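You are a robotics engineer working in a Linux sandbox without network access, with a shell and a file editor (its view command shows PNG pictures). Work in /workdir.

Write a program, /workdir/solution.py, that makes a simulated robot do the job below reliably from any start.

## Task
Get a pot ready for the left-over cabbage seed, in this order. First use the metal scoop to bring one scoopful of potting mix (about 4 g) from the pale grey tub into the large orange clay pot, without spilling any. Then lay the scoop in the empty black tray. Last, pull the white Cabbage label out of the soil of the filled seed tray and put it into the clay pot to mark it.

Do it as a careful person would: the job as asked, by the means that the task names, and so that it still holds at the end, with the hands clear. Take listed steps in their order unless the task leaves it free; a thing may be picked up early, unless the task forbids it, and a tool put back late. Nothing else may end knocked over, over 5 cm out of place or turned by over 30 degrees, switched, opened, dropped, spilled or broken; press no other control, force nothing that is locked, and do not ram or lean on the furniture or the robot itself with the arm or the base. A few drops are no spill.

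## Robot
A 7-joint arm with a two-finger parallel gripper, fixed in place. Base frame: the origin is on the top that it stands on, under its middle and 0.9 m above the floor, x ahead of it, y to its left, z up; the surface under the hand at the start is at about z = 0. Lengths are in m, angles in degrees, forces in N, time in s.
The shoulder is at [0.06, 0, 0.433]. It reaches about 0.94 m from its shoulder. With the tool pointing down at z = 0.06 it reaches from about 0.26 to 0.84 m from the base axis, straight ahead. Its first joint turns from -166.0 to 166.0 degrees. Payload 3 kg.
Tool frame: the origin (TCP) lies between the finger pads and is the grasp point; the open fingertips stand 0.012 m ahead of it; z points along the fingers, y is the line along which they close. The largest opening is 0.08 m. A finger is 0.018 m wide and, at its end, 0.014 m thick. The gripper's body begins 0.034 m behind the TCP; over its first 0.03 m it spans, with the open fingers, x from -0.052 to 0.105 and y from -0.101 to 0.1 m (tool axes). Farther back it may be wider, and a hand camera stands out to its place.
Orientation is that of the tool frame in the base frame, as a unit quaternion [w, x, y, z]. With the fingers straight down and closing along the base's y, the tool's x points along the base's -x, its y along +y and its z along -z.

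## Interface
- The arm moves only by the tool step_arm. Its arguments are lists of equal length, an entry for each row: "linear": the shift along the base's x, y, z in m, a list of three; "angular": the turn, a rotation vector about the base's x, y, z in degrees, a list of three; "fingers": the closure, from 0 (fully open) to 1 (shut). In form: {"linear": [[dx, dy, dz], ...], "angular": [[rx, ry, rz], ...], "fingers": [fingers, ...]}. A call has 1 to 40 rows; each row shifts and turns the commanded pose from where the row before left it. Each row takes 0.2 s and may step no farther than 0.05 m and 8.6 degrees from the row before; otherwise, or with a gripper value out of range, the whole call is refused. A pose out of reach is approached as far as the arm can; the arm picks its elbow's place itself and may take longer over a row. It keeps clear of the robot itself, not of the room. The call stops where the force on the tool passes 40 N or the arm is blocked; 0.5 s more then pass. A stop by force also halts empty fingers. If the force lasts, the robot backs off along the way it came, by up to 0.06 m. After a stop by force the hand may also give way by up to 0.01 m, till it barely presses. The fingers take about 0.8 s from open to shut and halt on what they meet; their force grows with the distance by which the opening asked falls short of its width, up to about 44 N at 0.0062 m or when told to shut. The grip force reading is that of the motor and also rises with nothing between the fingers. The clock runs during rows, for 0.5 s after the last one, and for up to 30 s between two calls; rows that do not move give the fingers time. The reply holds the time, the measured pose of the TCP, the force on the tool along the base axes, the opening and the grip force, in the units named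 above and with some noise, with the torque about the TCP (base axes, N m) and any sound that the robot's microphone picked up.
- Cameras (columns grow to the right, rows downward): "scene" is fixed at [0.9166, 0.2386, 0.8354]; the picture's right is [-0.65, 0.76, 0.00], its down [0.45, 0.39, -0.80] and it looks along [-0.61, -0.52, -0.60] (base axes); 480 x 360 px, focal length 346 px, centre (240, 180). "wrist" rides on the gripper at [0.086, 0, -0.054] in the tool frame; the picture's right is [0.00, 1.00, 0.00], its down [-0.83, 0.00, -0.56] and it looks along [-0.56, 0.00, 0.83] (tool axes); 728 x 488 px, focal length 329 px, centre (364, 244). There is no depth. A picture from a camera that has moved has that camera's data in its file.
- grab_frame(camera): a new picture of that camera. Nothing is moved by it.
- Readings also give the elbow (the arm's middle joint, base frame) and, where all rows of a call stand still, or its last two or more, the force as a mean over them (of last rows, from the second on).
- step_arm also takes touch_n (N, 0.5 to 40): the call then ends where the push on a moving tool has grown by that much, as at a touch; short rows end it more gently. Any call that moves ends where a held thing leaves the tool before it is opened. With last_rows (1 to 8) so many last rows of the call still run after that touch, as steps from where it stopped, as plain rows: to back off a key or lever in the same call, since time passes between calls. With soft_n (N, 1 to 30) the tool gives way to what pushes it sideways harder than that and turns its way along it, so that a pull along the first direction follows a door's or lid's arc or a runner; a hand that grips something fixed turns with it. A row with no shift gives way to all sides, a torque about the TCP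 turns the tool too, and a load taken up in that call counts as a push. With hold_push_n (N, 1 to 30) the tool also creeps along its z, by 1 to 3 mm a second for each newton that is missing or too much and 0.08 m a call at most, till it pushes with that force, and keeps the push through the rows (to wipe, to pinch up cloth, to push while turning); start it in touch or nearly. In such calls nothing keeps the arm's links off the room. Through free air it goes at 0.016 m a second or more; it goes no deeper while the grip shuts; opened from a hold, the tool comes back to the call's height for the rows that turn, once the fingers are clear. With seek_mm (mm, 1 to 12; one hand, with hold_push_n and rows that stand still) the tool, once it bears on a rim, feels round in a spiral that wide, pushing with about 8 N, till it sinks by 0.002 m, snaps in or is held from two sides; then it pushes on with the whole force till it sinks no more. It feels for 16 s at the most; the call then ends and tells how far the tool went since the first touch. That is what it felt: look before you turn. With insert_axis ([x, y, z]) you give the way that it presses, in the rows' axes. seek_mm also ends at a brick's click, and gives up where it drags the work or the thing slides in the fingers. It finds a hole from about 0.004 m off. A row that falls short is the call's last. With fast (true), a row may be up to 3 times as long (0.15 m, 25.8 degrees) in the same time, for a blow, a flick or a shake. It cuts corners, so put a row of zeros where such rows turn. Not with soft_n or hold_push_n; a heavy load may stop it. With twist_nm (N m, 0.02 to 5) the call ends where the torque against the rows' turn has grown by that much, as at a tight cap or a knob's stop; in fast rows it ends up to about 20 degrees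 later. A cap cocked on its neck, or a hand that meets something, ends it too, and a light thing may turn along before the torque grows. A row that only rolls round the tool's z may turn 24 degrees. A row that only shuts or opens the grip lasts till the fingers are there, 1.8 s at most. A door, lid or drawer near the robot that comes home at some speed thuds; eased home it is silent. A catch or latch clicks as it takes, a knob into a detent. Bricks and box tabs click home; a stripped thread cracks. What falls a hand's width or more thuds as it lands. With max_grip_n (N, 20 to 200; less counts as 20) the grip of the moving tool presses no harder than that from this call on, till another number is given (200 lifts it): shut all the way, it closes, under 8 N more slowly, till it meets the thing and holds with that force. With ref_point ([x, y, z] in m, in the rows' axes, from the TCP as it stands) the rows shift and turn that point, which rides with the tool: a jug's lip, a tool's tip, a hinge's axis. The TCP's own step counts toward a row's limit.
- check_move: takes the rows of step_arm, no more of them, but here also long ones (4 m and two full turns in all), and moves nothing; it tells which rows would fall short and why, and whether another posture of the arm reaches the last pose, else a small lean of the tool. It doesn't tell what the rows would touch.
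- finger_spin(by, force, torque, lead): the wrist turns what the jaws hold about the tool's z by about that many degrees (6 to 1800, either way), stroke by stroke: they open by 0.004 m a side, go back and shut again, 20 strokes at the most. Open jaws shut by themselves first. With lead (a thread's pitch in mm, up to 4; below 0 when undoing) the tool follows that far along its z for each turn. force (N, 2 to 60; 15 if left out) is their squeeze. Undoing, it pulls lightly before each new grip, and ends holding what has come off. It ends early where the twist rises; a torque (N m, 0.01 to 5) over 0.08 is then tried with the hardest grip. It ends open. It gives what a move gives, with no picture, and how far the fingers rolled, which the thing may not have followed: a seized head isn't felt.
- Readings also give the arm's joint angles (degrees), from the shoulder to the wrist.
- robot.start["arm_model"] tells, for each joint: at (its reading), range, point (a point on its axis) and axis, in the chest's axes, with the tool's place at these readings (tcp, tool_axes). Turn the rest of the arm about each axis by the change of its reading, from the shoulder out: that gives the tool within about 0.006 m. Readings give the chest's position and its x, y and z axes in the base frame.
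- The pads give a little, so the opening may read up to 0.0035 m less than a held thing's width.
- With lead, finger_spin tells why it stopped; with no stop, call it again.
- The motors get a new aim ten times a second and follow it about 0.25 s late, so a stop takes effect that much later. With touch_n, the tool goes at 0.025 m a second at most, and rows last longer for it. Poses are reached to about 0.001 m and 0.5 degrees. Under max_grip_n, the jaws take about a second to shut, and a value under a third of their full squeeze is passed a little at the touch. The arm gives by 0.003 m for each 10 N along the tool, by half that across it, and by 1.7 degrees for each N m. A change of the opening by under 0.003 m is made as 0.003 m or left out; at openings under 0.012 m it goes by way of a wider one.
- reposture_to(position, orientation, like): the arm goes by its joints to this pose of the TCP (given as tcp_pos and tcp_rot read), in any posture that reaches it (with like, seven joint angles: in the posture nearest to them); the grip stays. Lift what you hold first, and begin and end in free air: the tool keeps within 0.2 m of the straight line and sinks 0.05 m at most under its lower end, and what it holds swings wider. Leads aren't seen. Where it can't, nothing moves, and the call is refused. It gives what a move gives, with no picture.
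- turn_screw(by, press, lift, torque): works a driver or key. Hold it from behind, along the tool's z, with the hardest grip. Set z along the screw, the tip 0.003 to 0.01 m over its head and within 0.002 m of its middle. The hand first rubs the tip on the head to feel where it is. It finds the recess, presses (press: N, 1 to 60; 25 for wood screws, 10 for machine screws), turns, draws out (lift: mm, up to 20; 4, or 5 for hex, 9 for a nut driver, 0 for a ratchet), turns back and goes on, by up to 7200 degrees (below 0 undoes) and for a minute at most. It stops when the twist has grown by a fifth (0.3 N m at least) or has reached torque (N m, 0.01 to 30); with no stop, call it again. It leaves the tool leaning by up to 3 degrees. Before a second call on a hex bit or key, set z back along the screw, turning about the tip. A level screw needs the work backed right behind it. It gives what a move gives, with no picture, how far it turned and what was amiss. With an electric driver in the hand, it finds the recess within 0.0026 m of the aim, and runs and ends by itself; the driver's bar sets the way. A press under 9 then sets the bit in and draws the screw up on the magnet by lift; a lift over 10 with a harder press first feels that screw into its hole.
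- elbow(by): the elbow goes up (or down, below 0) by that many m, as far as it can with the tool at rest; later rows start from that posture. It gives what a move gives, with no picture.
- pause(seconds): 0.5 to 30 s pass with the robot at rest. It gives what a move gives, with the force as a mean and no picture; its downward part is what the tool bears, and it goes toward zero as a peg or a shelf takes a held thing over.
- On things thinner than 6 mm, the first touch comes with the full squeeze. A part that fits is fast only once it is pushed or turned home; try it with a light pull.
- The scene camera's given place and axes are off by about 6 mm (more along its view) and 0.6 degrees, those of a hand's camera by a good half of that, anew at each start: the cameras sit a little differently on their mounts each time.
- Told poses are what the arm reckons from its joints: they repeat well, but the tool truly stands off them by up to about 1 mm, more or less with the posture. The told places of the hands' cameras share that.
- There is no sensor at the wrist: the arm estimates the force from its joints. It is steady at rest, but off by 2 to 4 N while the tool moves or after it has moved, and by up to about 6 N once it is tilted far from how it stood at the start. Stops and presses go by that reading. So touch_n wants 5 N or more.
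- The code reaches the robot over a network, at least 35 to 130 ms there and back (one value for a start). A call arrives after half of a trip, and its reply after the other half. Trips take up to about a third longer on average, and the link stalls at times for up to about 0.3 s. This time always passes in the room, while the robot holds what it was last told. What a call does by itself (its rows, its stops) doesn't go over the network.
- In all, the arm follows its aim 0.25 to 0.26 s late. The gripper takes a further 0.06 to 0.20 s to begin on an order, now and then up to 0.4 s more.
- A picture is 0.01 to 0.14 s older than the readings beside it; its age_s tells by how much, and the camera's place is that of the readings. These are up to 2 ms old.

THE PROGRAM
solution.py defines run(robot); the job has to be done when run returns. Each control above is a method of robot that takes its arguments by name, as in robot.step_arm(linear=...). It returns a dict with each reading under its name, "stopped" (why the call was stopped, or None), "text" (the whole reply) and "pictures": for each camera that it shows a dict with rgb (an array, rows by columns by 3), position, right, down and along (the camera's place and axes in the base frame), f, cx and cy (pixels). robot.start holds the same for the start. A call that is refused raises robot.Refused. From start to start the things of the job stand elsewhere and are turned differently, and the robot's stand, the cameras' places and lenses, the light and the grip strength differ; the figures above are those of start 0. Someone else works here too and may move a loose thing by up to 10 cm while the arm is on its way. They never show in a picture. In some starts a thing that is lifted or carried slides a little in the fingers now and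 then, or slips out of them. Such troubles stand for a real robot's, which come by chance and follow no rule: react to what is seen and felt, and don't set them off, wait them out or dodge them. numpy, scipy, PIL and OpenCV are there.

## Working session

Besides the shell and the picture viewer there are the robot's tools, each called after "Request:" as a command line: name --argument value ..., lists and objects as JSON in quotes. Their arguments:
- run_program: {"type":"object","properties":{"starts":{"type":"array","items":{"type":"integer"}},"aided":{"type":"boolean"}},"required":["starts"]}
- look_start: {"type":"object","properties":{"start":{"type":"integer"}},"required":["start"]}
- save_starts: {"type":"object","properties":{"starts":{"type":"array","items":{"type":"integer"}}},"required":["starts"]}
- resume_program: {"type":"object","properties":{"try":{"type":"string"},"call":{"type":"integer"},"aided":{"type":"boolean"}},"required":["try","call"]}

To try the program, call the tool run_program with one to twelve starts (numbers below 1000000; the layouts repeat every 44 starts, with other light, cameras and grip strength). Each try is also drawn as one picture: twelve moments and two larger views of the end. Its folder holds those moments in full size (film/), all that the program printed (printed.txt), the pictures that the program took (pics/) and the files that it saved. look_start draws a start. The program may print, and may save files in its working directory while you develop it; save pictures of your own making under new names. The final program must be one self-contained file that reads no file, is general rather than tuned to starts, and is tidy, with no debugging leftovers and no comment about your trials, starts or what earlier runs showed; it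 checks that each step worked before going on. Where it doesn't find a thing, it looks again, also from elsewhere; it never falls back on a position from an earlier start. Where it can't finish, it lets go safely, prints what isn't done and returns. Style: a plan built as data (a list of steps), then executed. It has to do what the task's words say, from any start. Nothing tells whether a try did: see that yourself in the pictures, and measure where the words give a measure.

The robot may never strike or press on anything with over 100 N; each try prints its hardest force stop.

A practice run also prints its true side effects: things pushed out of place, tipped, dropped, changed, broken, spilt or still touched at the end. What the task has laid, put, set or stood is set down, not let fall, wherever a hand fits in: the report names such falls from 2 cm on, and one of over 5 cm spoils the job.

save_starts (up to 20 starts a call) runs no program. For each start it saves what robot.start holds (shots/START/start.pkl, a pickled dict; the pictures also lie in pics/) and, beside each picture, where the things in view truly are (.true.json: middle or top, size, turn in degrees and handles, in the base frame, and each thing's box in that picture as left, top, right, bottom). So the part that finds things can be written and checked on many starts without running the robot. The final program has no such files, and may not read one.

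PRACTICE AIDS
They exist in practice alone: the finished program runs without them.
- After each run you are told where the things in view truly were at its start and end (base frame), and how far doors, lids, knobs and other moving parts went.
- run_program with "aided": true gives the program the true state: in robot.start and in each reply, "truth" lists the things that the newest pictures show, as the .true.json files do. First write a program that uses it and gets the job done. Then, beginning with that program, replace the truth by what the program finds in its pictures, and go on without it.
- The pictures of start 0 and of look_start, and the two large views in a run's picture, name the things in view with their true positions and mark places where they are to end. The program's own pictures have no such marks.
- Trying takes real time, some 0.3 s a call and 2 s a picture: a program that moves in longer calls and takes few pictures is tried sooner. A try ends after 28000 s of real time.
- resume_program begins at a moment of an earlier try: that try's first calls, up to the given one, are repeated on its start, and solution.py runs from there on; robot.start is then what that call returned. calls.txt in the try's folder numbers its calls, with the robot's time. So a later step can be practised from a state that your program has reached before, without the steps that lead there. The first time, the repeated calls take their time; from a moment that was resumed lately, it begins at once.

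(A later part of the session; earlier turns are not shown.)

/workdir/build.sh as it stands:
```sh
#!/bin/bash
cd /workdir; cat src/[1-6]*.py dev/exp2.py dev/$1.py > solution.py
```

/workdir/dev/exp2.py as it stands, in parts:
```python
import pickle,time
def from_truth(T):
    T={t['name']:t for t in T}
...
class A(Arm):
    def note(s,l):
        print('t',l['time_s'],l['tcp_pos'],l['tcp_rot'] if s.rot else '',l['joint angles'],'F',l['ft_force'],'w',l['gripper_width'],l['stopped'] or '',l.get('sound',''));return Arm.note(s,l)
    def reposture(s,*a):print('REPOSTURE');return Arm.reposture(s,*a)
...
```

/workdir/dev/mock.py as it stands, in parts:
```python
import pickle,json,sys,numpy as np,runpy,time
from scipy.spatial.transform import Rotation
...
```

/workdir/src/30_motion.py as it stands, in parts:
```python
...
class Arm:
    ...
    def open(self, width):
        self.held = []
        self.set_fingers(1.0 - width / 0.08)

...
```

```bash
cd /workdir && python - <<'E'
s=open('dev/exp2.py').read()
s=s.replace("import pickle,time\n","import pickle,time,builtins,os\nif not os.environ.get('MOCK'):\n    _log=open('log.txt','w')\n    def print(*a):builtins.print(*a,file=_log,flush=True)\n")
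s=s.replace("l['tcp_rot'] if s.rot else '',","l['tcp_rot'] if s.rot else '',")
open('dev/exp2.py','w').write(s)
s=open('dev/mock.py').read()
s=s.replace("import pickle,json","import os;os.environ['MOCK']='1'\nimport pickle,json");open('dev/mock.py','w').write(s)
E
./build.sh run8; python dev/mock.py 0 | cut -c1-50 | head -2
```

```text
t 2.5 [0.3986, -0.4323, 0.5713] [np.float64(-0.224
t 3.0 [0.3986, -0.4323, 0.5713] [np.float64(-0.224
```

Request:
run_program --starts '[12,13,14,15,16,17,18,19,20,21]' --aided true

```text
start 12: the program ran to its end; ended at 38 s after 35 calls; force stops 0; side effects: none; picture: runs/017_start12/film.png
truly, at the start (base frame, m): potting scoop middle [0.227, -0.141, 0.021], turned -66.0 degrees; potting mix tub middle [0.544, -0.232, 0.056], turned 34.0 degrees; clay plant pot middle [0.808, -0.449, 0.07], turned 146.0 degrees; spare flat middle [0.453, -0.537, 0.029], turned -45.0 degrees; cabbage label middle [0.988, -0.089, 0.09], turned -36.0 degrees
truly, at the end (base frame, m): potting scoop middle [0.227, -0.141, 0.021], turned -66.0 degrees; potting mix tub middle [0.544, -0.232, 0.056], turned 34.0 degrees; clay plant pot middle [0.808, -0.449, 0.07], turned 146.0 degrees; spare flat middle [0.453, -0.537, 0.029], turned -45.0 degrees; cabbage label middle [0.988, -0.089, 0.09], turned -36.0 degrees; cabbage cell insert middle [0.769, 0.012, 0.043], turned -36.0 degrees; cabbage seed tray middle [0.769, 0.012, 0.029], turned -36.0 degrees

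start 13: the program ran to its end; ended at 38 s after 35 calls; force stops 0; side effects: none; picture: runs/017_start13/film.png
truly, at the start (base frame, m): potting scoop middle [0.329, 0.105, 0.021], turned 10.0 degrees; potting mix tub middle [0.594, -0.068, 0.056], turned -37.0 degrees; clay plant pot middle [0.792, -0.271, 0.07], turned -119.0 degrees; spare flat middle [0.382, -0.325, 0.029], turned -45.0 degrees; cabbage label middle [0.917, 0.123, 0.09], turned -36.0 degrees
truly, at the end (base frame, m): potting scoop middle [0.329, 0.105, 0.021], turned 10.0 degrees; potting mix tub middle [0.594, -0.068, 0.056], turned -37.0 degrees; clay plant pot middle [0.792, -0.271, 0.07], turned -119.0 degrees; spare flat middle [0.382, -0.325, 0.029], turned -45.0 degrees; cabbage label middle [0.917, 0.123, 0.09], turned -36.0 degrees; cabbage cell insert middle [0.698, 0.224, 0.043], turned -36.0 degrees; cabbage seed tray middle [0.698, 0.224, 0.029], turned -36.0 degrees

start 14: the program ran to its end; ended at 39 s after 36 calls; force stops 0; side effects: none; picture: runs/017_start14/film.png
truly, at the start (base frame, m): potting scoop middle [0.23, -0.043, 0.021], turned -117.0 degrees; potting mix tub middle [0.556, -0.253, 0.056], turned 140.0 degrees; clay plant pot middle [0.799, -0.482, 0.07], turned 2.0 degrees; spare flat middle [0.382, -0.467, 0.029], turned -45.0 degrees; cabbage label middle [0.917, -0.018, 0.09], turned -36.0 degrees; cabbage cell insert middle [0.698, 0.083, 0.043], turned -36.0 degrees; cabbage seed tray middle [0.698, 0.083, 0.029], turned -36.0 degrees
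truly, at the end (base frame, m): potting scoop middle [0.23, -0.043, 0.021], turned -117.0 degrees; potting mix tub middle [0.556, -0.253, 0.056], turned 140.0 degrees; clay plant pot middle [0.799, -0.482, 0.07], turned 2.0 degrees; spare flat middle [0.382, -0.467, 0.029], turned -45.0 degrees; cabbage label middle [0.917, -0.018, 0.09], turned -36.0 degrees; cabbage cell insert middle [0.698, 0.083, 0.043], turned -36.0 degrees; cabbage seed tray middle [0.698, 0.083, 0.029], turned -36.0 degrees

start 15: the program ran to its end; ended at 38 s after 35 calls; force stops 0; side effects: none; picture: runs/017_start15/film.png
truly, at the start (base frame, m): potting scoop middle [0.315, 0.062, 0.021], turned 144.0 degrees; potting mix tub middle [0.394, -0.435, 0.056], turned 167.0 degrees; clay plant pot middle [0.396, -0.75, 0.07], turned -5.0 degrees; spare flat middle [0.09, -0.45, 0.029], turned -90.0 degrees; cabbage label middle [0.785, -0.512, 0.09], turned -81.0 degrees
truly, at the end (base frame, m): potting scoop middle [0.315, 0.062, 0.021], turned 144.0 degrees; potting mix tub middle [0.394, -0.435, 0.056], turned 167.0 degrees; clay plant pot middle [0.396, -0.75, 0.07], turned -5.0 degrees; spare flat middle [0.09, -0.45, 0.029], turned -90.0 degrees; cabbage label middle [0.785, -0.512, 0.09], turned -81.0 degrees; cabbage cell insert middle [0.702, -0.285, 0.043], turned -81.0 degrees; cabbage seed tray middle [0.702, -0.285, 0.029], turned -81.0 degrees

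start 16: the program ran to its end; ended at 39 s after 36 calls; force stops 0; side effects: none; picture: runs/017_start16/film.png
truly, at the start (base frame, m): potting scoop middle [0.35, -0.113, 0.021], turned -135.0 degrees; potting mix tub middle [0.315, -0.414, 0.056], turned -155.0 degrees; clay plant pot middle [0.29, -0.654, 0.07], turned -98.0 degrees; spare flat middle [0.04, -0.5, 0.029], turned -90.0 degrees; cabbage label middle [0.735, -0.562, 0.09], turned -81.0 degrees
truly, at the end (base frame, m): potting scoop middle [0.35, -0.113, 0.021], turned -135.0 degrees; potting mix tub middle [0.315, -0.414, 0.056], turned -155.0 degrees; clay plant pot middle [0.29, -0.654, 0.07], turned -98.0 degrees; spare flat middle [0.04, -0.5, 0.029], turned -90.0 degrees; cabbage label middle [0.735, -0.562, 0.09], turned -81.0 degrees; cabbage cell insert middle [0.652, -0.335, 0.043], turned -81.0 degrees; cabbage seed tray middle [0.652, -0.335, 0.029], turned -81.0 degrees

start 17: the program ran to its end; ended at 37 s after 36 calls; force stops 0; side effects: none; picture: runs/017_start17/film.png
truly, at the start (base frame, m): potting scoop middle [0.275, 0.108, 0.021], turned 15.0 degrees; potting mix tub middle [0.607, 0.204, 0.056], turned -166.0 degrees; clay plant pot middle [0.855, 0.164, 0.07], turned -157.0 degrees; spare flat middle [0.6, -0.11, 0.029], turned 0.0 degrees; cabbage label middle [0.662, 0.585, 0.09], turned 9.0 degrees
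truly, at the end (base frame, m): potting scoop middle [0.275, 0.108, 0.021], turned 15.0 degrees; potting mix tub middle [0.607, 0.204, 0.056], turned -166.0 degrees; clay plant pot middle [0.855, 0.164, 0.07], turned -157.0 degrees; spare flat middle [0.6, -0.11, 0.029], turned 0.0 degrees; cabbage label middle [0.662, 0.585, 0.09], turned 9.0 degrees; cabbage cell insert middle [0.435, 0.502, 0.043], turned 9.0 degrees; cabbage seed tray middle [0.435, 0.502, 0.029], turned 9.0 degrees

start 18: the program ran to its end; ended at 41 s after 35 calls; force stops 0; side effects: none; picture: runs/017_start18/film.png
truly, at the start (base frame, m): potting scoop middle [0.271, 0.044, 0.021], turned 93.0 degrees; potting mix tub middle [0.585, 0.183, 0.056], turned 73.0 degrees; clay plant pot middle [0.915, 0.204, 0.07], turned -56.0 degrees; spare flat middle [0.6, -0.11, 0.029], turned 0.0 degrees; cabbage label middle [0.662, 0.585, 0.09], turned 9.0 degrees
truly, at the end (base frame, m): potting scoop middle [0.271, 0.044, 0.021], turned 93.0 degrees; potting mix tub middle [0.585, 0.183, 0.056], turned 73.0 degrees; clay plant pot middle [0.915, 0.204, 0.07], turned -56.0 degrees; spare flat middle [0.6, -0.11, 0.029], turned 0.0 degrees; cabbage label middle [0.662, 0.585, 0.09], turned 9.0 degrees; cabbage cell insert middle [0.435, 0.502, 0.043], turned 9.0 degrees; cabbage seed tray middle [0.435, 0.502, 0.029], turned 9.0 degrees

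start 19: the program ran to its end; ended at 40 s after 36 calls; force stops 0; side effects: none; picture: runs/017_start19/film.png
truly, at the start (base frame, m): potting scoop middle [0.264, -0.03, 0.021], turned 98.0 degrees; potting mix tub middle [0.612, 0.21, 0.056], turned -98.0 degrees; clay plant pot middle [0.928, 0.204, 0.07], turned -45.0 degrees; spare flat middle [0.65, -0.11, 0.029], turned 0.0 degrees; cabbage label middle [0.712, 0.585, 0.09], turned 9.0 degrees
truly, at the end (base frame, m): potting scoop middle [0.264, -0.03, 0.021], turned 98.0 degrees; potting mix tub middle [0.612, 0.21, 0.056], turned -98.0 degrees; clay plant pot middle [0.928, 0.204, 0.07], turned -45.0 degrees; spare flat middle [0.65, -0.11, 0.029], turned 0.0 degrees; cabbage label middle [0.712, 0.585, 0.09], turned 9.0 degrees; cabbage cell insert middle [0.485, 0.502, 0.043], turned 9.0 degrees; cabbage seed tray middle [0.485, 0.502, 0.029], turned 9.0 degrees

start 20: the program ran to its end; ended at 37 s after 35 calls; force stops 0; side effects: none; picture: runs/017_start20/film.png
truly, at the start (base frame, m): potting scoop middle [0.285, 0.217, 0.021], turned 129.0 degrees; potting mix tub middle [0.54, 0.202, 0.056], turned 88.0 degrees; clay plant pot middle [0.806, 0.238, 0.07], turned 179.0 degrees; spare flat middle [0.6, -0.06, 0.029], turned 0.0 degrees; cabbage cell insert middle [0.435, 0.552, 0.043], turned 9.0 degrees; cabbage seed tray middle [0.435, 0.552, 0.029], turned 9.0 degrees
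truly, at the end (base frame, m): potting scoop middle [0.285, 0.217, 0.021], turned 129.0 degrees; potting mix tub middle [0.54, 0.202, 0.056], turned 88.0 degrees; clay plant pot middle [0.806, 0.238, 0.07], turned 179.0 degrees; spare flat middle [0.6, -0.06, 0.029], turned 0.0 degrees; cabbage label middle [0.662, 0.635, 0.09], turned 9.0 degrees; cabbage cell insert middle [0.435, 0.552, 0.043], turned 9.0 degrees; cabbage seed tray middle [0.435, 0.552, 0.029], turned 9.0 degrees

start 21: the program ran to its end; ended at 41 s after 35 calls; force stops 0; side effects: none; picture: runs/017_start21/film.png
truly, at the start (base frame, m): potting scoop middle [0.21, -0.023, 0.021], turned 101.0 degrees; potting mix tub middle [0.345, -0.484, 0.056], turned -86.0 degrees; clay plant pot middle [0.304, -0.698, 0.07], turned 169.0 degrees; spare flat middle [0.04, -0.5, 0.029], turned -90.0 degrees; cabbage label middle [0.735, -0.562, 0.09], turned -81.0 degrees
truly, at the end (base frame, m): potting scoop middle [0.21, -0.023, 0.021], turned 101.0 degrees; potting mix tub middle [0.345, -0.484, 0.056], turned -86.0 degrees; clay plant pot middle [0.304, -0.698, 0.07], turned 169.0 degrees; spare flat middle [0.04, -0.5, 0.029], turned -90.0 degrees; cabbage label middle [0.735, -0.562, 0.09], turned -81.0 degrees; cabbage cell insert middle [0.652, -0.335, 0.043], turned -81.0 degrees; cabbage seed tray middle [0.652, -0.335, 0.029], turned -81.0 degrees
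```

Request:
run_program --starts '[22,23,24,25,26,27,28,29,30,31]' --aided true

```text
start 22: the program ran to its end; ended at 39 s after 36 calls; force stops 0; side effects: none; picture: runs/018_start22/film.png
truly, at the start (base frame, m): potting scoop middle [0.158, 0.269, 0.021], turned -25.0 degrees; potting mix tub middle [0.474, 0.258, 0.056], turned 0.0 degrees; clay plant pot middle [0.871, 0.305, 0.07], turned 26.0 degrees; spare flat middle [0.55, -0.06, 0.029], turned 0.0 degrees; cabbage label middle [0.612, 0.635, 0.09], turned 9.0 degrees
truly, at the end (base frame, m): potting scoop middle [0.158, 0.269, 0.021], turned -25.0 degrees; potting mix tub middle [0.474, 0.258, 0.056], turned 0.0 degrees; clay plant pot middle [0.871, 0.305, 0.07], turned 26.0 degrees; spare flat middle [0.55, -0.06, 0.029], turned 0.0 degrees; cabbage label middle [0.612, 0.635, 0.09], turned 9.0 degrees; cabbage cell insert middle [0.385, 0.552, 0.043], turned 9.0 degrees; cabbage seed tray middle [0.385, 0.552, 0.029], turned 9.0 degrees

start 23: the program ran to its end; ended at 37 s after 36 calls; force stops 0; side effects: none; picture: runs/018_start23/film.png
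truly, at the start (base frame, m): potting scoop middle [0.37, 0.248, 0.021], turned -94.0 degrees; potting mix tub middle [0.593, 0.198, 0.056], turned 109.0 degrees; clay plant pot middle [0.918, 0.221, 0.07], turned -137.0 degrees; spare flat middle [0.6, -0.06, 0.029], turned 0.0 degrees; cabbage label middle [0.662, 0.635, 0.09], turned 9.0 degrees
truly, at the end (base frame, m): potting scoop middle [0.37, 0.248, 0.021], turned -94.0 degrees; potting mix tub middle [0.593, 0.198, 0.056], turned 109.0 degrees; clay plant pot middle [0.918, 0.221, 0.07], turned -137.0 degrees; spare flat middle [0.6, -0.06, 0.029], turned 0.0 degrees; cabbage label middle [0.662, 0.635, 0.09], turned 9.0 degrees; cabbage cell insert middle [0.435, 0.552, 0.043], turned 9.0 degrees; cabbage seed tray middle [0.435, 0.552, 0.029], turned 9.0 degrees

start 24: the program ran to its end; ended at 40 s after 36 calls; force stops 0; side effects: none; picture: runs/018_start24/film.png
truly, at the start (base frame, m): potting scoop middle [0.185, -0.078, 0.021], turned -129.0 degrees; potting mix tub middle [0.55, -0.365, 0.056], turned 122.0 degrees; clay plant pot middle [0.741, -0.462, 0.07], turned 129.0 degrees; spare flat middle [0.382, -0.537, 0.029], turned -45.0 degrees; cabbage label middle [0.917, -0.089, 0.09], turned -36.0 degrees
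truly, at the end (base frame, m): potting scoop middle [0.185, -0.078, 0.021], turned -129.0 degrees; potting mix tub middle [0.55, -0.365, 0.056], turned 122.0 degrees; clay plant pot middle [0.741, -0.462, 0.07], turned 129.0 degrees; spare flat middle [0.382, -0.537, 0.029], turned -45.0 degrees; cabbage label middle [0.917, -0.089, 0.09], turned -36.0 degrees; cabbage cell insert middle [0.698, 0.012, 0.043], turned -36.0 degrees; cabbage seed tray middle [0.698, 0.012, 0.029], turned -36.0 degrees

start 25: the program ran to its end; ended at 42 s after 36 calls; force stops 0; side effects: none; picture: runs/018_start25/film.png
truly, at the start (base frame, m): potting scoop middle [0.464, -0.218, 0.021], turned -123.0 degrees; potting mix tub middle [0.615, -0.33, 0.056], turned 143.0 degrees; clay plant pot middle [0.786, -0.501, 0.07], turned -97.0 degrees; spare flat middle [0.382, -0.537, 0.029], turned -45.0 degrees; cabbage label middle [0.917, -0.089, 0.09], turned -36.0 degrees; cabbage cell insert middle [0.698, 0.012, 0.043], turned -36.0 degrees
truly, at the end (base frame, m): potting scoop middle [0.464, -0.218, 0.021], turned -123.0 degrees; potting mix tub middle [0.615, -0.33, 0.056], turned 143.0 degrees; clay plant pot middle [0.786, -0.501, 0.07], turned -97.0 degrees; spare flat middle [0.382, -0.537, 0.029], turned -45.0 degrees; cabbage label middle [0.917, -0.089, 0.09], turned -36.0 degrees; cabbage cell insert middle [0.698, 0.012, 0.043], turned -36.0 degrees; cabbage seed tray middle [0.698, 0.012, 0.029], turned -36.0 degrees

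start 26: the program ran to its end; ended at 40 s after 36 calls; force stops 0; side effects: none; picture: runs/018_start26/film.png
truly, at the start (base frame, m): potting scoop middle [0.398, 0.002, 0.021], turned 1.0 degrees; potting mix tub middle [0.581, -0.161, 0.056], turned 122.0 degrees; clay plant pot middle [0.845, -0.402, 0.07], turned -167.0 degrees; spare flat middle [0.382, -0.396, 0.029], turned -45.0 degrees; cabbage label middle [0.917, 0.053, 0.09], turned -36.0 degrees; cabbage cell insert middle [0.698, 0.154, 0.043], turned -36.0 degrees; cabbage seed tray middle [0.698, 0.154, 0.029], turned -36.0 degrees
truly, at the end (base frame, m): potting scoop middle [0.398, 0.002, 0.021], turned 1.0 degrees; potting mix tub middle [0.581, -0.161, 0.056], turned 122.0 degrees; clay plant pot middle [0.845, -0.402, 0.07], turned -167.0 degrees; spare flat middle [0.382, -0.396, 0.029], turned -45.0 degrees; cabbage label middle [0.917, 0.053, 0.09], turned -36.0 degrees; cabbage cell insert middle [0.698, 0.154, 0.043], turned -36.0 degrees; cabbage seed tray middle [0.698, 0.154, 0.029], turned -36.0 degrees

start 27: the program ran to its end; ended at 39 s after 35 calls; force stops 0; side effects: none; picture: runs/018_start27/film.png
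truly, at the start (base frame, m): potting scoop middle [0.308, 0.034, 0.021], turned -103.0 degrees; potting mix tub middle [0.37, -0.4, 0.056], turned -90.0 degrees; clay plant pot middle [0.381, -0.599, 0.07], turned 25.0 degrees; spare flat middle [0.09, -0.45, 0.029], turned -90.0 degrees; cabbage label middle [0.785, -0.512, 0.09], turned -81.0 degrees
truly, at the end (base frame, m): potting scoop middle [0.308, 0.034, 0.021], turned -103.0 degrees; potting mix tub middle [0.37, -0.4, 0.056], turned -90.0 degrees; clay plant pot middle [0.381, -0.599, 0.07], turned 25.0 degrees; spare flat middle [0.09, -0.45, 0.029], turned -90.0 degrees; cabbage label middle [0.785, -0.512, 0.09], turned -81.0 degrees; cabbage cell insert middle [0.702, -0.285, 0.043], turned -81.0 degrees; cabbage seed tray middle [0.702, -0.285, 0.029], turned -81.0 degrees

start 28: the program ran to its end; ended at 40 s after 35 calls; force stops 0; side effects: none; picture: runs/018_start28/film.png
truly, at the start (base frame, m): potting scoop middle [0.327, 0.178, 0.021], turned 98.0 degrees; potting mix tub middle [0.525, 0.178, 0.056], turned -57.0 degrees; clay plant pot middle [0.863, 0.243, 0.07], turned -65.0 degrees; spare flat middle [0.55, -0.11, 0.029], turned 0.0 degrees; cabbage label middle [0.612, 0.585, 0.09], turned 9.0 degrees; cabbage cell insert middle [0.385, 0.502, 0.043], turned 9.0 degrees; cabbage seed tray middle [0.385, 0.502, 0.029], turned 9.0 degrees
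truly, at the end (base frame, m): potting scoop middle [0.327, 0.178, 0.021], turned 98.0 degrees; potting mix tub middle [0.525, 0.178, 0.056], turned -57.0 degrees; clay plant pot middle [0.863, 0.243, 0.07], turned -65.0 degrees; spare flat middle [0.55, -0.11, 0.029], turned 0.0 degrees; cabbage label middle [0.612, 0.585, 0.09], turned 9.0 degrees; cabbage cell insert middle [0.385, 0.502, 0.043], turned 9.0 degrees; cabbage seed tray middle [0.385, 0.502, 0.029], turned 9.0 degrees

start 29: the program ran to its end; ended at 36 s after 35 calls; force stops 0; side effects: none; picture: runs/018_start29/film.png
truly, at the start (base frame, m): potting scoop middle [0.264, 0.276, 0.021], turned 162.0 degrees; potting mix tub middle [0.601, 0.198, 0.056], turned 70.0 degrees; clay plant pot middle [0.907, 0.223, 0.07], turned 70.0 degrees; spare flat middle [0.6, -0.06, 0.029], turned 0.0 degrees; cabbage label middle [0.662, 0.635, 0.09], turned 9.0 degrees
truly, at the end (base frame, m): potting scoop middle [0.264, 0.276, 0.021], turned 162.0 degrees; potting mix tub middle [0.601, 0.198, 0.056], turned 70.0 degrees; clay plant pot middle [0.907, 0.223, 0.07], turned 70.0 degrees; spare flat middle [0.6, -0.06, 0.029], turned 0.0 degrees; cabbage label middle [0.662, 0.635, 0.09], turned 9.0 degrees; cabbage cell insert middle [0.435, 0.552, 0.043], turned 9.0 degrees; cabbage seed tray middle [0.435, 0.552, 0.029], turned 9.0 degrees

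start 30: the program ran to its end; ended at 38 s after 36 calls; force stops 0; side effects: none; picture: runs/018_start30/film.png
truly, at the start (base frame, m): potting scoop middle [0.341, 0.233, 0.021], turned -121.0 degrees; potting mix tub middle [0.573, 0.196, 0.056], turned -16.0 degrees; clay plant pot middle [0.91, 0.234, 0.07], turned -154.0 degrees; spare flat middle [0.6, -0.06, 0.029], turned 0.0 degrees; cabbage label middle [0.662, 0.635, 0.09], turned 9.0 degrees
truly, at the end (base frame, m): potting scoop middle [0.341, 0.233, 0.021], turned -121.0 degrees; potting mix tub middle [0.573, 0.196, 0.056], turned -16.0 degrees; clay plant pot middle [0.91, 0.234, 0.07], turned -154.0 degrees; spare flat middle [0.6, -0.06, 0.029], turned 0.0 degrees; cabbage label middle [0.662, 0.635, 0.09], turned 9.0 degrees; cabbage cell insert middle [0.435, 0.552, 0.043], turned 9.0 degrees; cabbage seed tray middle [0.435, 0.552, 0.029], turned 9.0 degrees

start 31: the program ran to its end; ended at 39 s after 36 calls; force stops 0; side effects: none; picture: runs/018_start31/film.png
truly, at the start (base frame, m): potting scoop middle [0.295, 0.047, 0.021], turned 135.0 degrees; potting mix tub middle [0.547, -0.328, 0.056], turned -85.0 degrees; clay plant pot middle [0.744, -0.488, 0.07], turned -105.0 degrees; spare flat middle [0.382, -0.537, 0.029], turned -45.0 degrees; cabbage label middle [0.917, -0.089, 0.09], turned -36.0 degrees; cabbage cell insert middle [0.698, 0.012, 0.043], turned -36.0 degrees; cabbage seed tray middle [0.698, 0.012, 0.029], turned -36.0 degrees
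truly, at the end (base frame, m): potting scoop middle [0.295, 0.047, 0.021], turned 135.0 degrees; potting mix tub middle [0.547, -0.328, 0.056], turned -85.0 degrees; clay plant pot middle [0.744, -0.488, 0.07], turned -105.0 degrees; spare flat middle [0.382, -0.537, 0.029], turned -45.0 degrees; cabbage label middle [0.917, -0.089, 0.09], turned -36.0 degrees; cabbage cell insert middle [0.698, 0.012, 0.043], turned -36.0 degrees; cabbage seed tray middle [0.698, 0.012, 0.029], turned -36.0 degrees
```

```bash
cd /workdir && ls && ls dev src && wc -l src/*.py dev/*.py && cat build.sh && cat src/10_geom.py src/15_things.py src/20_arm.py
```

```text
build.sh
dev
pics
runs
sheet.py
shots
solution.py
src
start0
tab.py
z.py
dev:
ba.py
base.py
cam.py
emu.py
exp1.py
exp2.py
feas.py
fitrim.py
kin0.py
lay.py
mock.py
mockall.py
mont.py
region.py
run1.py
run2.py
run3.py
run4.py
run5.py
run6.py
run7.py
run8.py
t1.py
t2.py
t3.py
x0.npy

src:
10_geom.py
15_things.py
20_arm.py
30_motion.py
40_views.py
60_moves.py
   71 src/10_geom.py
   37 src/15_things.py
  143 src/20_arm.py
  253 src/30_motion.py
   66 src/40_views.py
  136 src/60_moves.py
   35 dev/ba.py
   27 dev/base.py
   22 dev/cam.py
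   19 dev/emu.py
   43 dev/exp1.py
   25 dev/exp2.py
   30 dev/feas.py
   33 dev/fitrim.py
   21 dev/kin0.py
   18 dev/lay.py
   31 dev/mock.py
   13 dev/mockall.py
   10 dev/mont.py
   16 dev/region.py
   17 dev/run1.py
   18 dev/run2.py
   18 dev/run3.py
   18 dev/run4.py
   10 dev/run5.py
   31 dev/run6.py
   23 dev/run7.py
   11 dev/run8.py
   20 dev/t1.py
   12 dev/t2.py
   22 dev/t3.py
 1249 total
#!/bin/bash
cd /workdir; cat src/[1-6]*.py dev/exp2.py dev/$1.py > solution.py
from dataclasses import dataclass
from itertools import product

import cv2
import numpy as np
from scipy.optimize import least_squares
from scipy.spatial.transform import Rotation


# ---------------------------------------------------------------- poses (4 x 4 matrices)

def shift(x=0.0, y=0.0, z=0.0):
    pose = np.eye(4)
    pose[:3, 3] = x, y, z
    return pose


def turn(axis, degrees):
    i, j = {'x': (1, 2), 'y': (2, 0), 'z': (0, 1)}[axis]
    c, s = np.cos(np.radians(degrees)), np.sin(np.radians(degrees))
    pose = np.eye(4)
    pose[[i, i, j, j], [i, j, i, j]] = c, -s, s, c
    return pose


def placed(point, yaw=0.0, pitch=0.0, roll=0.0):
    """A pose at a point; a positive pitch dips its x axis."""
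    return shift(*point) @ turn('z', yaw) @ turn('y', pitch) @ turn('x', roll)


def inverse(pose):
    return np.linalg.inv(pose)


def carry(pose, points):
    return np.asarray(points) @ np.swapaxes(pose[..., :3, :3], -1, -2) + pose[..., None, :3, 3]


def difference(start, end):
    """Shift and rotation vector (radians) from one pose, or stack of poses, to another."""
    spin = end[..., :3, :3] @ np.swapaxes(start[..., :3, :3], -1, -2)
    return end[..., :3, 3] - start[..., :3, 3], Rotation.from_matrix(spin).as_rotvec()


def between(start, end, step=0.03, angle=7.0):
    """Evenly spaced poses after start, up to and with end; works on stacks too."""
    start, end = np.broadcast_arrays(start, end)
    line, spin = difference(start, end)
    count = int(np.ceil(max(np.linalg.norm(line, axis=-1).max() / step,
                            np.degrees(np.linalg.norm(spin, axis=-1).max()) / angle, 1e-3)))
    poses = []
    for part in np.arange(1, count + 1) / count:
        pose = start.copy()
        pose[..., :3, 3] += line * part
        pose[..., :3, :3] = Rotation.from_rotvec(spin * part).as_matrix() @ start[..., :3, :3]
        poses.append(pose)
    return poses


def heading(vector):
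    return float(np.degrees(np.arctan2(vector[1], vector[0])))


def unit(degrees):
    return np.array([np.cos(np.radians(degrees)), np.sin(np.radians(degrees)), 0.0])


def wrap(degrees):
    return (degrees + 180.0) % 360.0 - 180.0


# ---------------------------------------------------------------- the things of the job (m)

TUB = dict(rim=0.077, foot=0.055, height=0.112, wall=0.003)
POT = dict(rim=0.0765, foot=0.048, height=0.14, wall=0.01)
TRAY_HALF = np.array([0.27, 0.1375, 0.0])
TRAY_FLOOR, TRAY_HEIGHT, SEED_TRAY_HEIGHT = 0.006, 0.057, 0.082

# The scoop's frame lies where the handle joins the bowl: x to the lip, z out of the bowl.
SCOOP_REST = shift(z=0.0246) @ turn('x', -11)
SCOOP_LIP = np.array([0.13, 0.0, -0.0175])
BOWL = np.array([  # x, half width, height of the rim, height of the keel
    (0.0, 0.0353, 0.0083, -0.023), (0.03, 0.0368, 0.0089, -0.0235), (0.06, 0.0377, 0.0096, -0.0235),
    (0.08, 0.0375, 0.0081, -0.0235), (0.095, 0.0365, 0.0046, -0.0235), (0.108, 0.0337, -0.0006, -0.023),
    (0.119, 0.0267, -0.007, -0.0215), (0.127, 0.0169, -0.0121, -0.019), (0.13, 0.004, -0.017, -0.0175)])
HANDLE = np.array([  # x, height of the axis, radius
    (-0.003, -0.002, 0.0079), (-0.0216, -0.001, 0.0076), (-0.0324, -0.0005, 0.0089), (-0.043, 0.0, 0.0101),
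    (-0.053, 0.0005, 0.0108), (-0.068, 0.0015, 0.0111), (-0.078, 0.002, 0.0106)])


def bowl_point(x, across):
    """Points of the bowl's skin; across runs from -1 at the right rim to 1 at the left."""
    width, rim, keel = (np.interp(x, BOWL[:, 0], BOWL[:, i]) for i in (1, 2, 3))
    sweep = 2 * np.arctan2(rim - keel, width)
    radius = width / np.sin(sweep)
    return np.stack(np.broadcast_arrays(x, radius * np.sin(sweep * across),
                                        keel + radius * (1 - np.cos(sweep * across))), axis=-1)


SCOOP_BALLS = np.array([(*bowl_point(x, across), 0.0) for x in (0, 0.03, 0.06, 0.09, 0.115, 0.128)
                        for across in (-1, -0.5, 0, 0.5, 1)] + [(x, 0, z, r) for x, z, r in HANDLE])
SCOOP_MIDDLE = shift(0.02)

# The label's frame lies in the middle of its top edge: x out of its face, z along it and up.
LABEL_TOP = 0.14
LABEL_BALLS = np.array([(0, y, z, 0.001) for y in (-0.012, 0.012) for z in np.linspace(0, -0.1, 6)])


# ---------------------------------------------------------------- the arm's shape and kinematics

SHOULDER = np.array([0.06, 0.0, 0.433])
LINKS = [shift(*SHOULDER), turn('x', -90), turn('x', 90) @ shift(z=0.316), shift(0.0825) @ turn('x', 90),
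         shift(-0.0825) @ turn('x', -90) @ shift(z=0.384), turn('x', 90), shift(0.088) @ turn('x', 90)]
FLANGE_TO_TOOL = shift(z=0.207) @ turn('z', 135)
JOINT_SIGN = np.array([1, 1, 1, -1, 1, -1, 1])
JOINT_ZERO = np.array([0, 0, 0, 0, 0, 180, 45])
JOINT_LOW = np.array([-164, -99, -164, 27, -164, -33, -209])
JOINT_HIGH = np.array([164, 99, 164, 174, 164, 179, 119])
DOWN = turn('y', 180)
HAND_CAMERA = shift(0.086, 0, -0.054) @ turn('y', -34.1) @ turn('z', 90)

# Balls (x, y, z, radius) that cover the links, by the index of the link's frame; 7 is the tool.
ARM_BALLS = {
    3: [(0, 0, -0.04, 0.06), (0, 0, 0.05, 0.06), (-0.08, 0.095, 0, 0.06)],
    4: [(0, 0.03, 0, 0.052), (0, 0.082, 0, 0.05), (0, 0, -0.22, 0.058), (0, 0.052, -0.17, 0.045),
        (0, 0.085, -0.11, 0.035), (0, 0.09, -0.06, 0.038)],
    5: [(0, 0, 0.009, 0.052), (0.088, 0.035, 0, 0.048), (0.088, -0.015, 0, 0.048)],
    6: [(0, 0, 0.07, 0.046), (0.025, 0.045, 0.082, 0.025), (0.045, 0.025, 0.082, 0.025),
        (0.042, 0.06, 0.085, 0.02), (0.06, 0.042, 0.085, 0.02)],
    7: [(0, y, z, r) for y in (-0.078, -0.047, -0.016, 0.016, 0.047, 0.078)
        for z, r in ((-0.056, 0.024), (-0.08, 0.028))]
       + [(0.092, 0, -0.063, 0.023), (0.06, 0, -0.085, 0.012), (-0.038, 0, -0.066, 0.02),
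          (-0.038, 0, -0.088, 0.02)],
}


def frames(joints):
    """Frames of the seven links and the tool for a stack of postures (degrees)."""
    angle = np.radians(joints * JOINT_SIGN + JOINT_ZERO)
    spin = np.tile(np.eye(4), angle.shape + (1, 1))
    spin[..., 0, 0] = spin[..., 1, 1] = np.cos(angle)
    spin[..., 1, 0] = np.sin(angle)
    spin[..., 0, 1] = -np.sin(angle)
    chain = [LINKS[0] @ spin[:, 0]]
    for i in range(1, 7):
        chain.append(chain[-1] @ LINKS[i] @ spin[:, i])
    return np.stack(chain + [chain[-1] @ FLANGE_TO_TOOL], axis=1)


def follow(joints, goals, rounds):
    """Postures that reach the goals by least joint motion, as the arm does, and their misses (m)."""
    for left in range(rounds, -1, -1):
        chain = frames(joints)
        error = np.concatenate(difference(chain[:, 7], goals), axis=1)
        if not left:
            return joints, np.linalg.norm(error * [1, 1, 1, 0.2, 0.2, 0.2], axis=1)
        axes = chain[:, :7, :3, 2] * JOINT_SIGN[:, None]
        rates = np.concatenate([np.cross(axes, chain[:, 7:, :3, 3] - chain[:, :7, :3, 3]), axes], axis=2)
        square = np.swapaxes(rates, 1, 2) @ rates + 2e-5 * np.eye(6)
        step = np.degrees(rates @ np.linalg.solve(square, error[..., None]))[..., 0]
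        step /= np.maximum(1, np.abs(step).max(axis=1, keepdims=True) / 25)
        joints = np.clip(joints + step, JOINT_LOW, JOINT_HIGH)


def postures(goals, tries, near):
    """Several postures for each goal, one of them sought from near: the goals' indices and the postures."""
    index = np.repeat(np.arange(len(goals)), tries)
    rng = np.random.default_rng(0)
    seeds = rng.uniform([-50, -20, -70, 50, -120, -20, -200], [50, 80, 70, 160, 120, 130, 110], (len(index), 7))
    seeds[:, 0] += np.degrees(np.arctan2(goals[index, 1, 3], goals[index, 0, 3] - SHOULDER[0]))
    seeds[::tries] = near
    joints, miss = follow(np.clip(seeds, JOINT_LOW, JOINT_HIGH), goals[index], 22)
    return index[miss < 5e-4], joints[miss < 5e-4]


def joint_room(joints):
    return np.minimum(joints - JOINT_LOW, JOINT_HIGH - joints).min(axis=1)


def finger_balls(opening):
    y = opening / 2
    return [(0, side * (y + out), z, r) for side in (-1, 1)
            for out, z, r in ((0.007, 0.003, 0.009), (0.012, -0.02, 0.012))]


# ---------------------------------------------------------------- room for the arm

def box_gap(points, pose, half):
    over = np.abs((points - pose[:3, 3]) @ pose[:3, :3]) - half
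    return np.linalg.norm(np.maximum(over, 0), axis=-1) + np.minimum(over.max(axis=-1), 0)


def rod_gap(points, start, end, radius):
    along = np.asarray(end) - start
    part = np.clip(((points - start) * along).sum(-1) / (along * along).sum(-1), 0, 1)
    return np.linalg.norm(points - start - part[..., None] * along, axis=-1) - radius


def vessel_gap(points, centre, shape):
    flat = np.stack([np.linalg.norm(points[..., :2] - centre[:2], axis=-1), points[..., 2]], axis=-1)
    wall = shape['wall'] / 2
    return rod_gap(flat, np.array([shape['foot'] - wall, 0]),
                   [shape['rim'] - wall, shape['height'] - wall], wall)


def stand_gap(points):
    return np.minimum.reduce([
        box_gap(points, shift(-0.022, 0.045, 0.085), [0.173, 0.172, 0.016]),
        rod_gap(points, np.array([0, 0, 0.0]), [0, 0, 0.02], 0.13),
        rod_gap(points, np.array([-0.16, 0.165, 0.1]), [-0.16, 0.165, 1.4], 0.04),
        rod_gap(points, np.array([0.06, 0, 0.1]), [0.06, 0, 0.16], 0.078),
        rod_gap(points, np.array([0.06, 0, 0.16]), SHOULDER, 0.066)])


def things_gap(points, scene):
    """Distance from points to the stand and the things whose places are known."""
    gaps = [stand_gap(points)]
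    for name, shape in (('tub', TUB), ('pot', POT)):
        if name in scene:
            gaps.append(vessel_gap(points, scene[name], shape))
    if 'seed tray' in scene:
        gaps.append(box_gap(points, scene['seed tray'], TRAY_HALF + [0, 0, SEED_TRAY_HEIGHT]))
    if 'tray' in scene:
        outside = box_gap(points, scene['tray'], TRAY_HALF + [0, 0, TRAY_HEIGHT])
        hollow = box_gap(points, scene['tray'], TRAY_HALF + [-0.025, -0.025, 9])
        gaps.append(np.maximum(outside, -hollow))
    return np.minimum.reduce(gaps)


def room_gap(points, scene):
    return np.minimum(points[..., 2], things_gap(points, scene))


def clearance(joints, scene, extra=()):
    """Least distance from the arm, and from extra balls in the tool frame, to anything else."""
    chain = frames(joints)
    least = np.full(len(joints), np.inf)
    for link, balls in ARM_BALLS.items():
        balls = np.array(list(balls) + list(extra if link == 7 else ()))
        points = carry(chain[:, link], balls[:, :3])
        gap = room_gap(points, scene)
        if link >= 5:
            across = chain[:, 1, None, :3, 2] * 0.07
            gap = np.minimum.reduce([gap, rod_gap(points, SHOULDER - across, SHOULDER + across, 0.065),
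                                     rod_gap(points, SHOULDER, chain[:, 2, None, :3, 3], 0.065)])
        if link == 7:
            gap = np.minimum(gap, rod_gap(points, chain[:, 3, None, :3, 3], chain[:, 4, None, :3, 3], 0.045))
        least = np.minimum(least, (gap - balls[:, 3]).min(axis=1))
    return least
```

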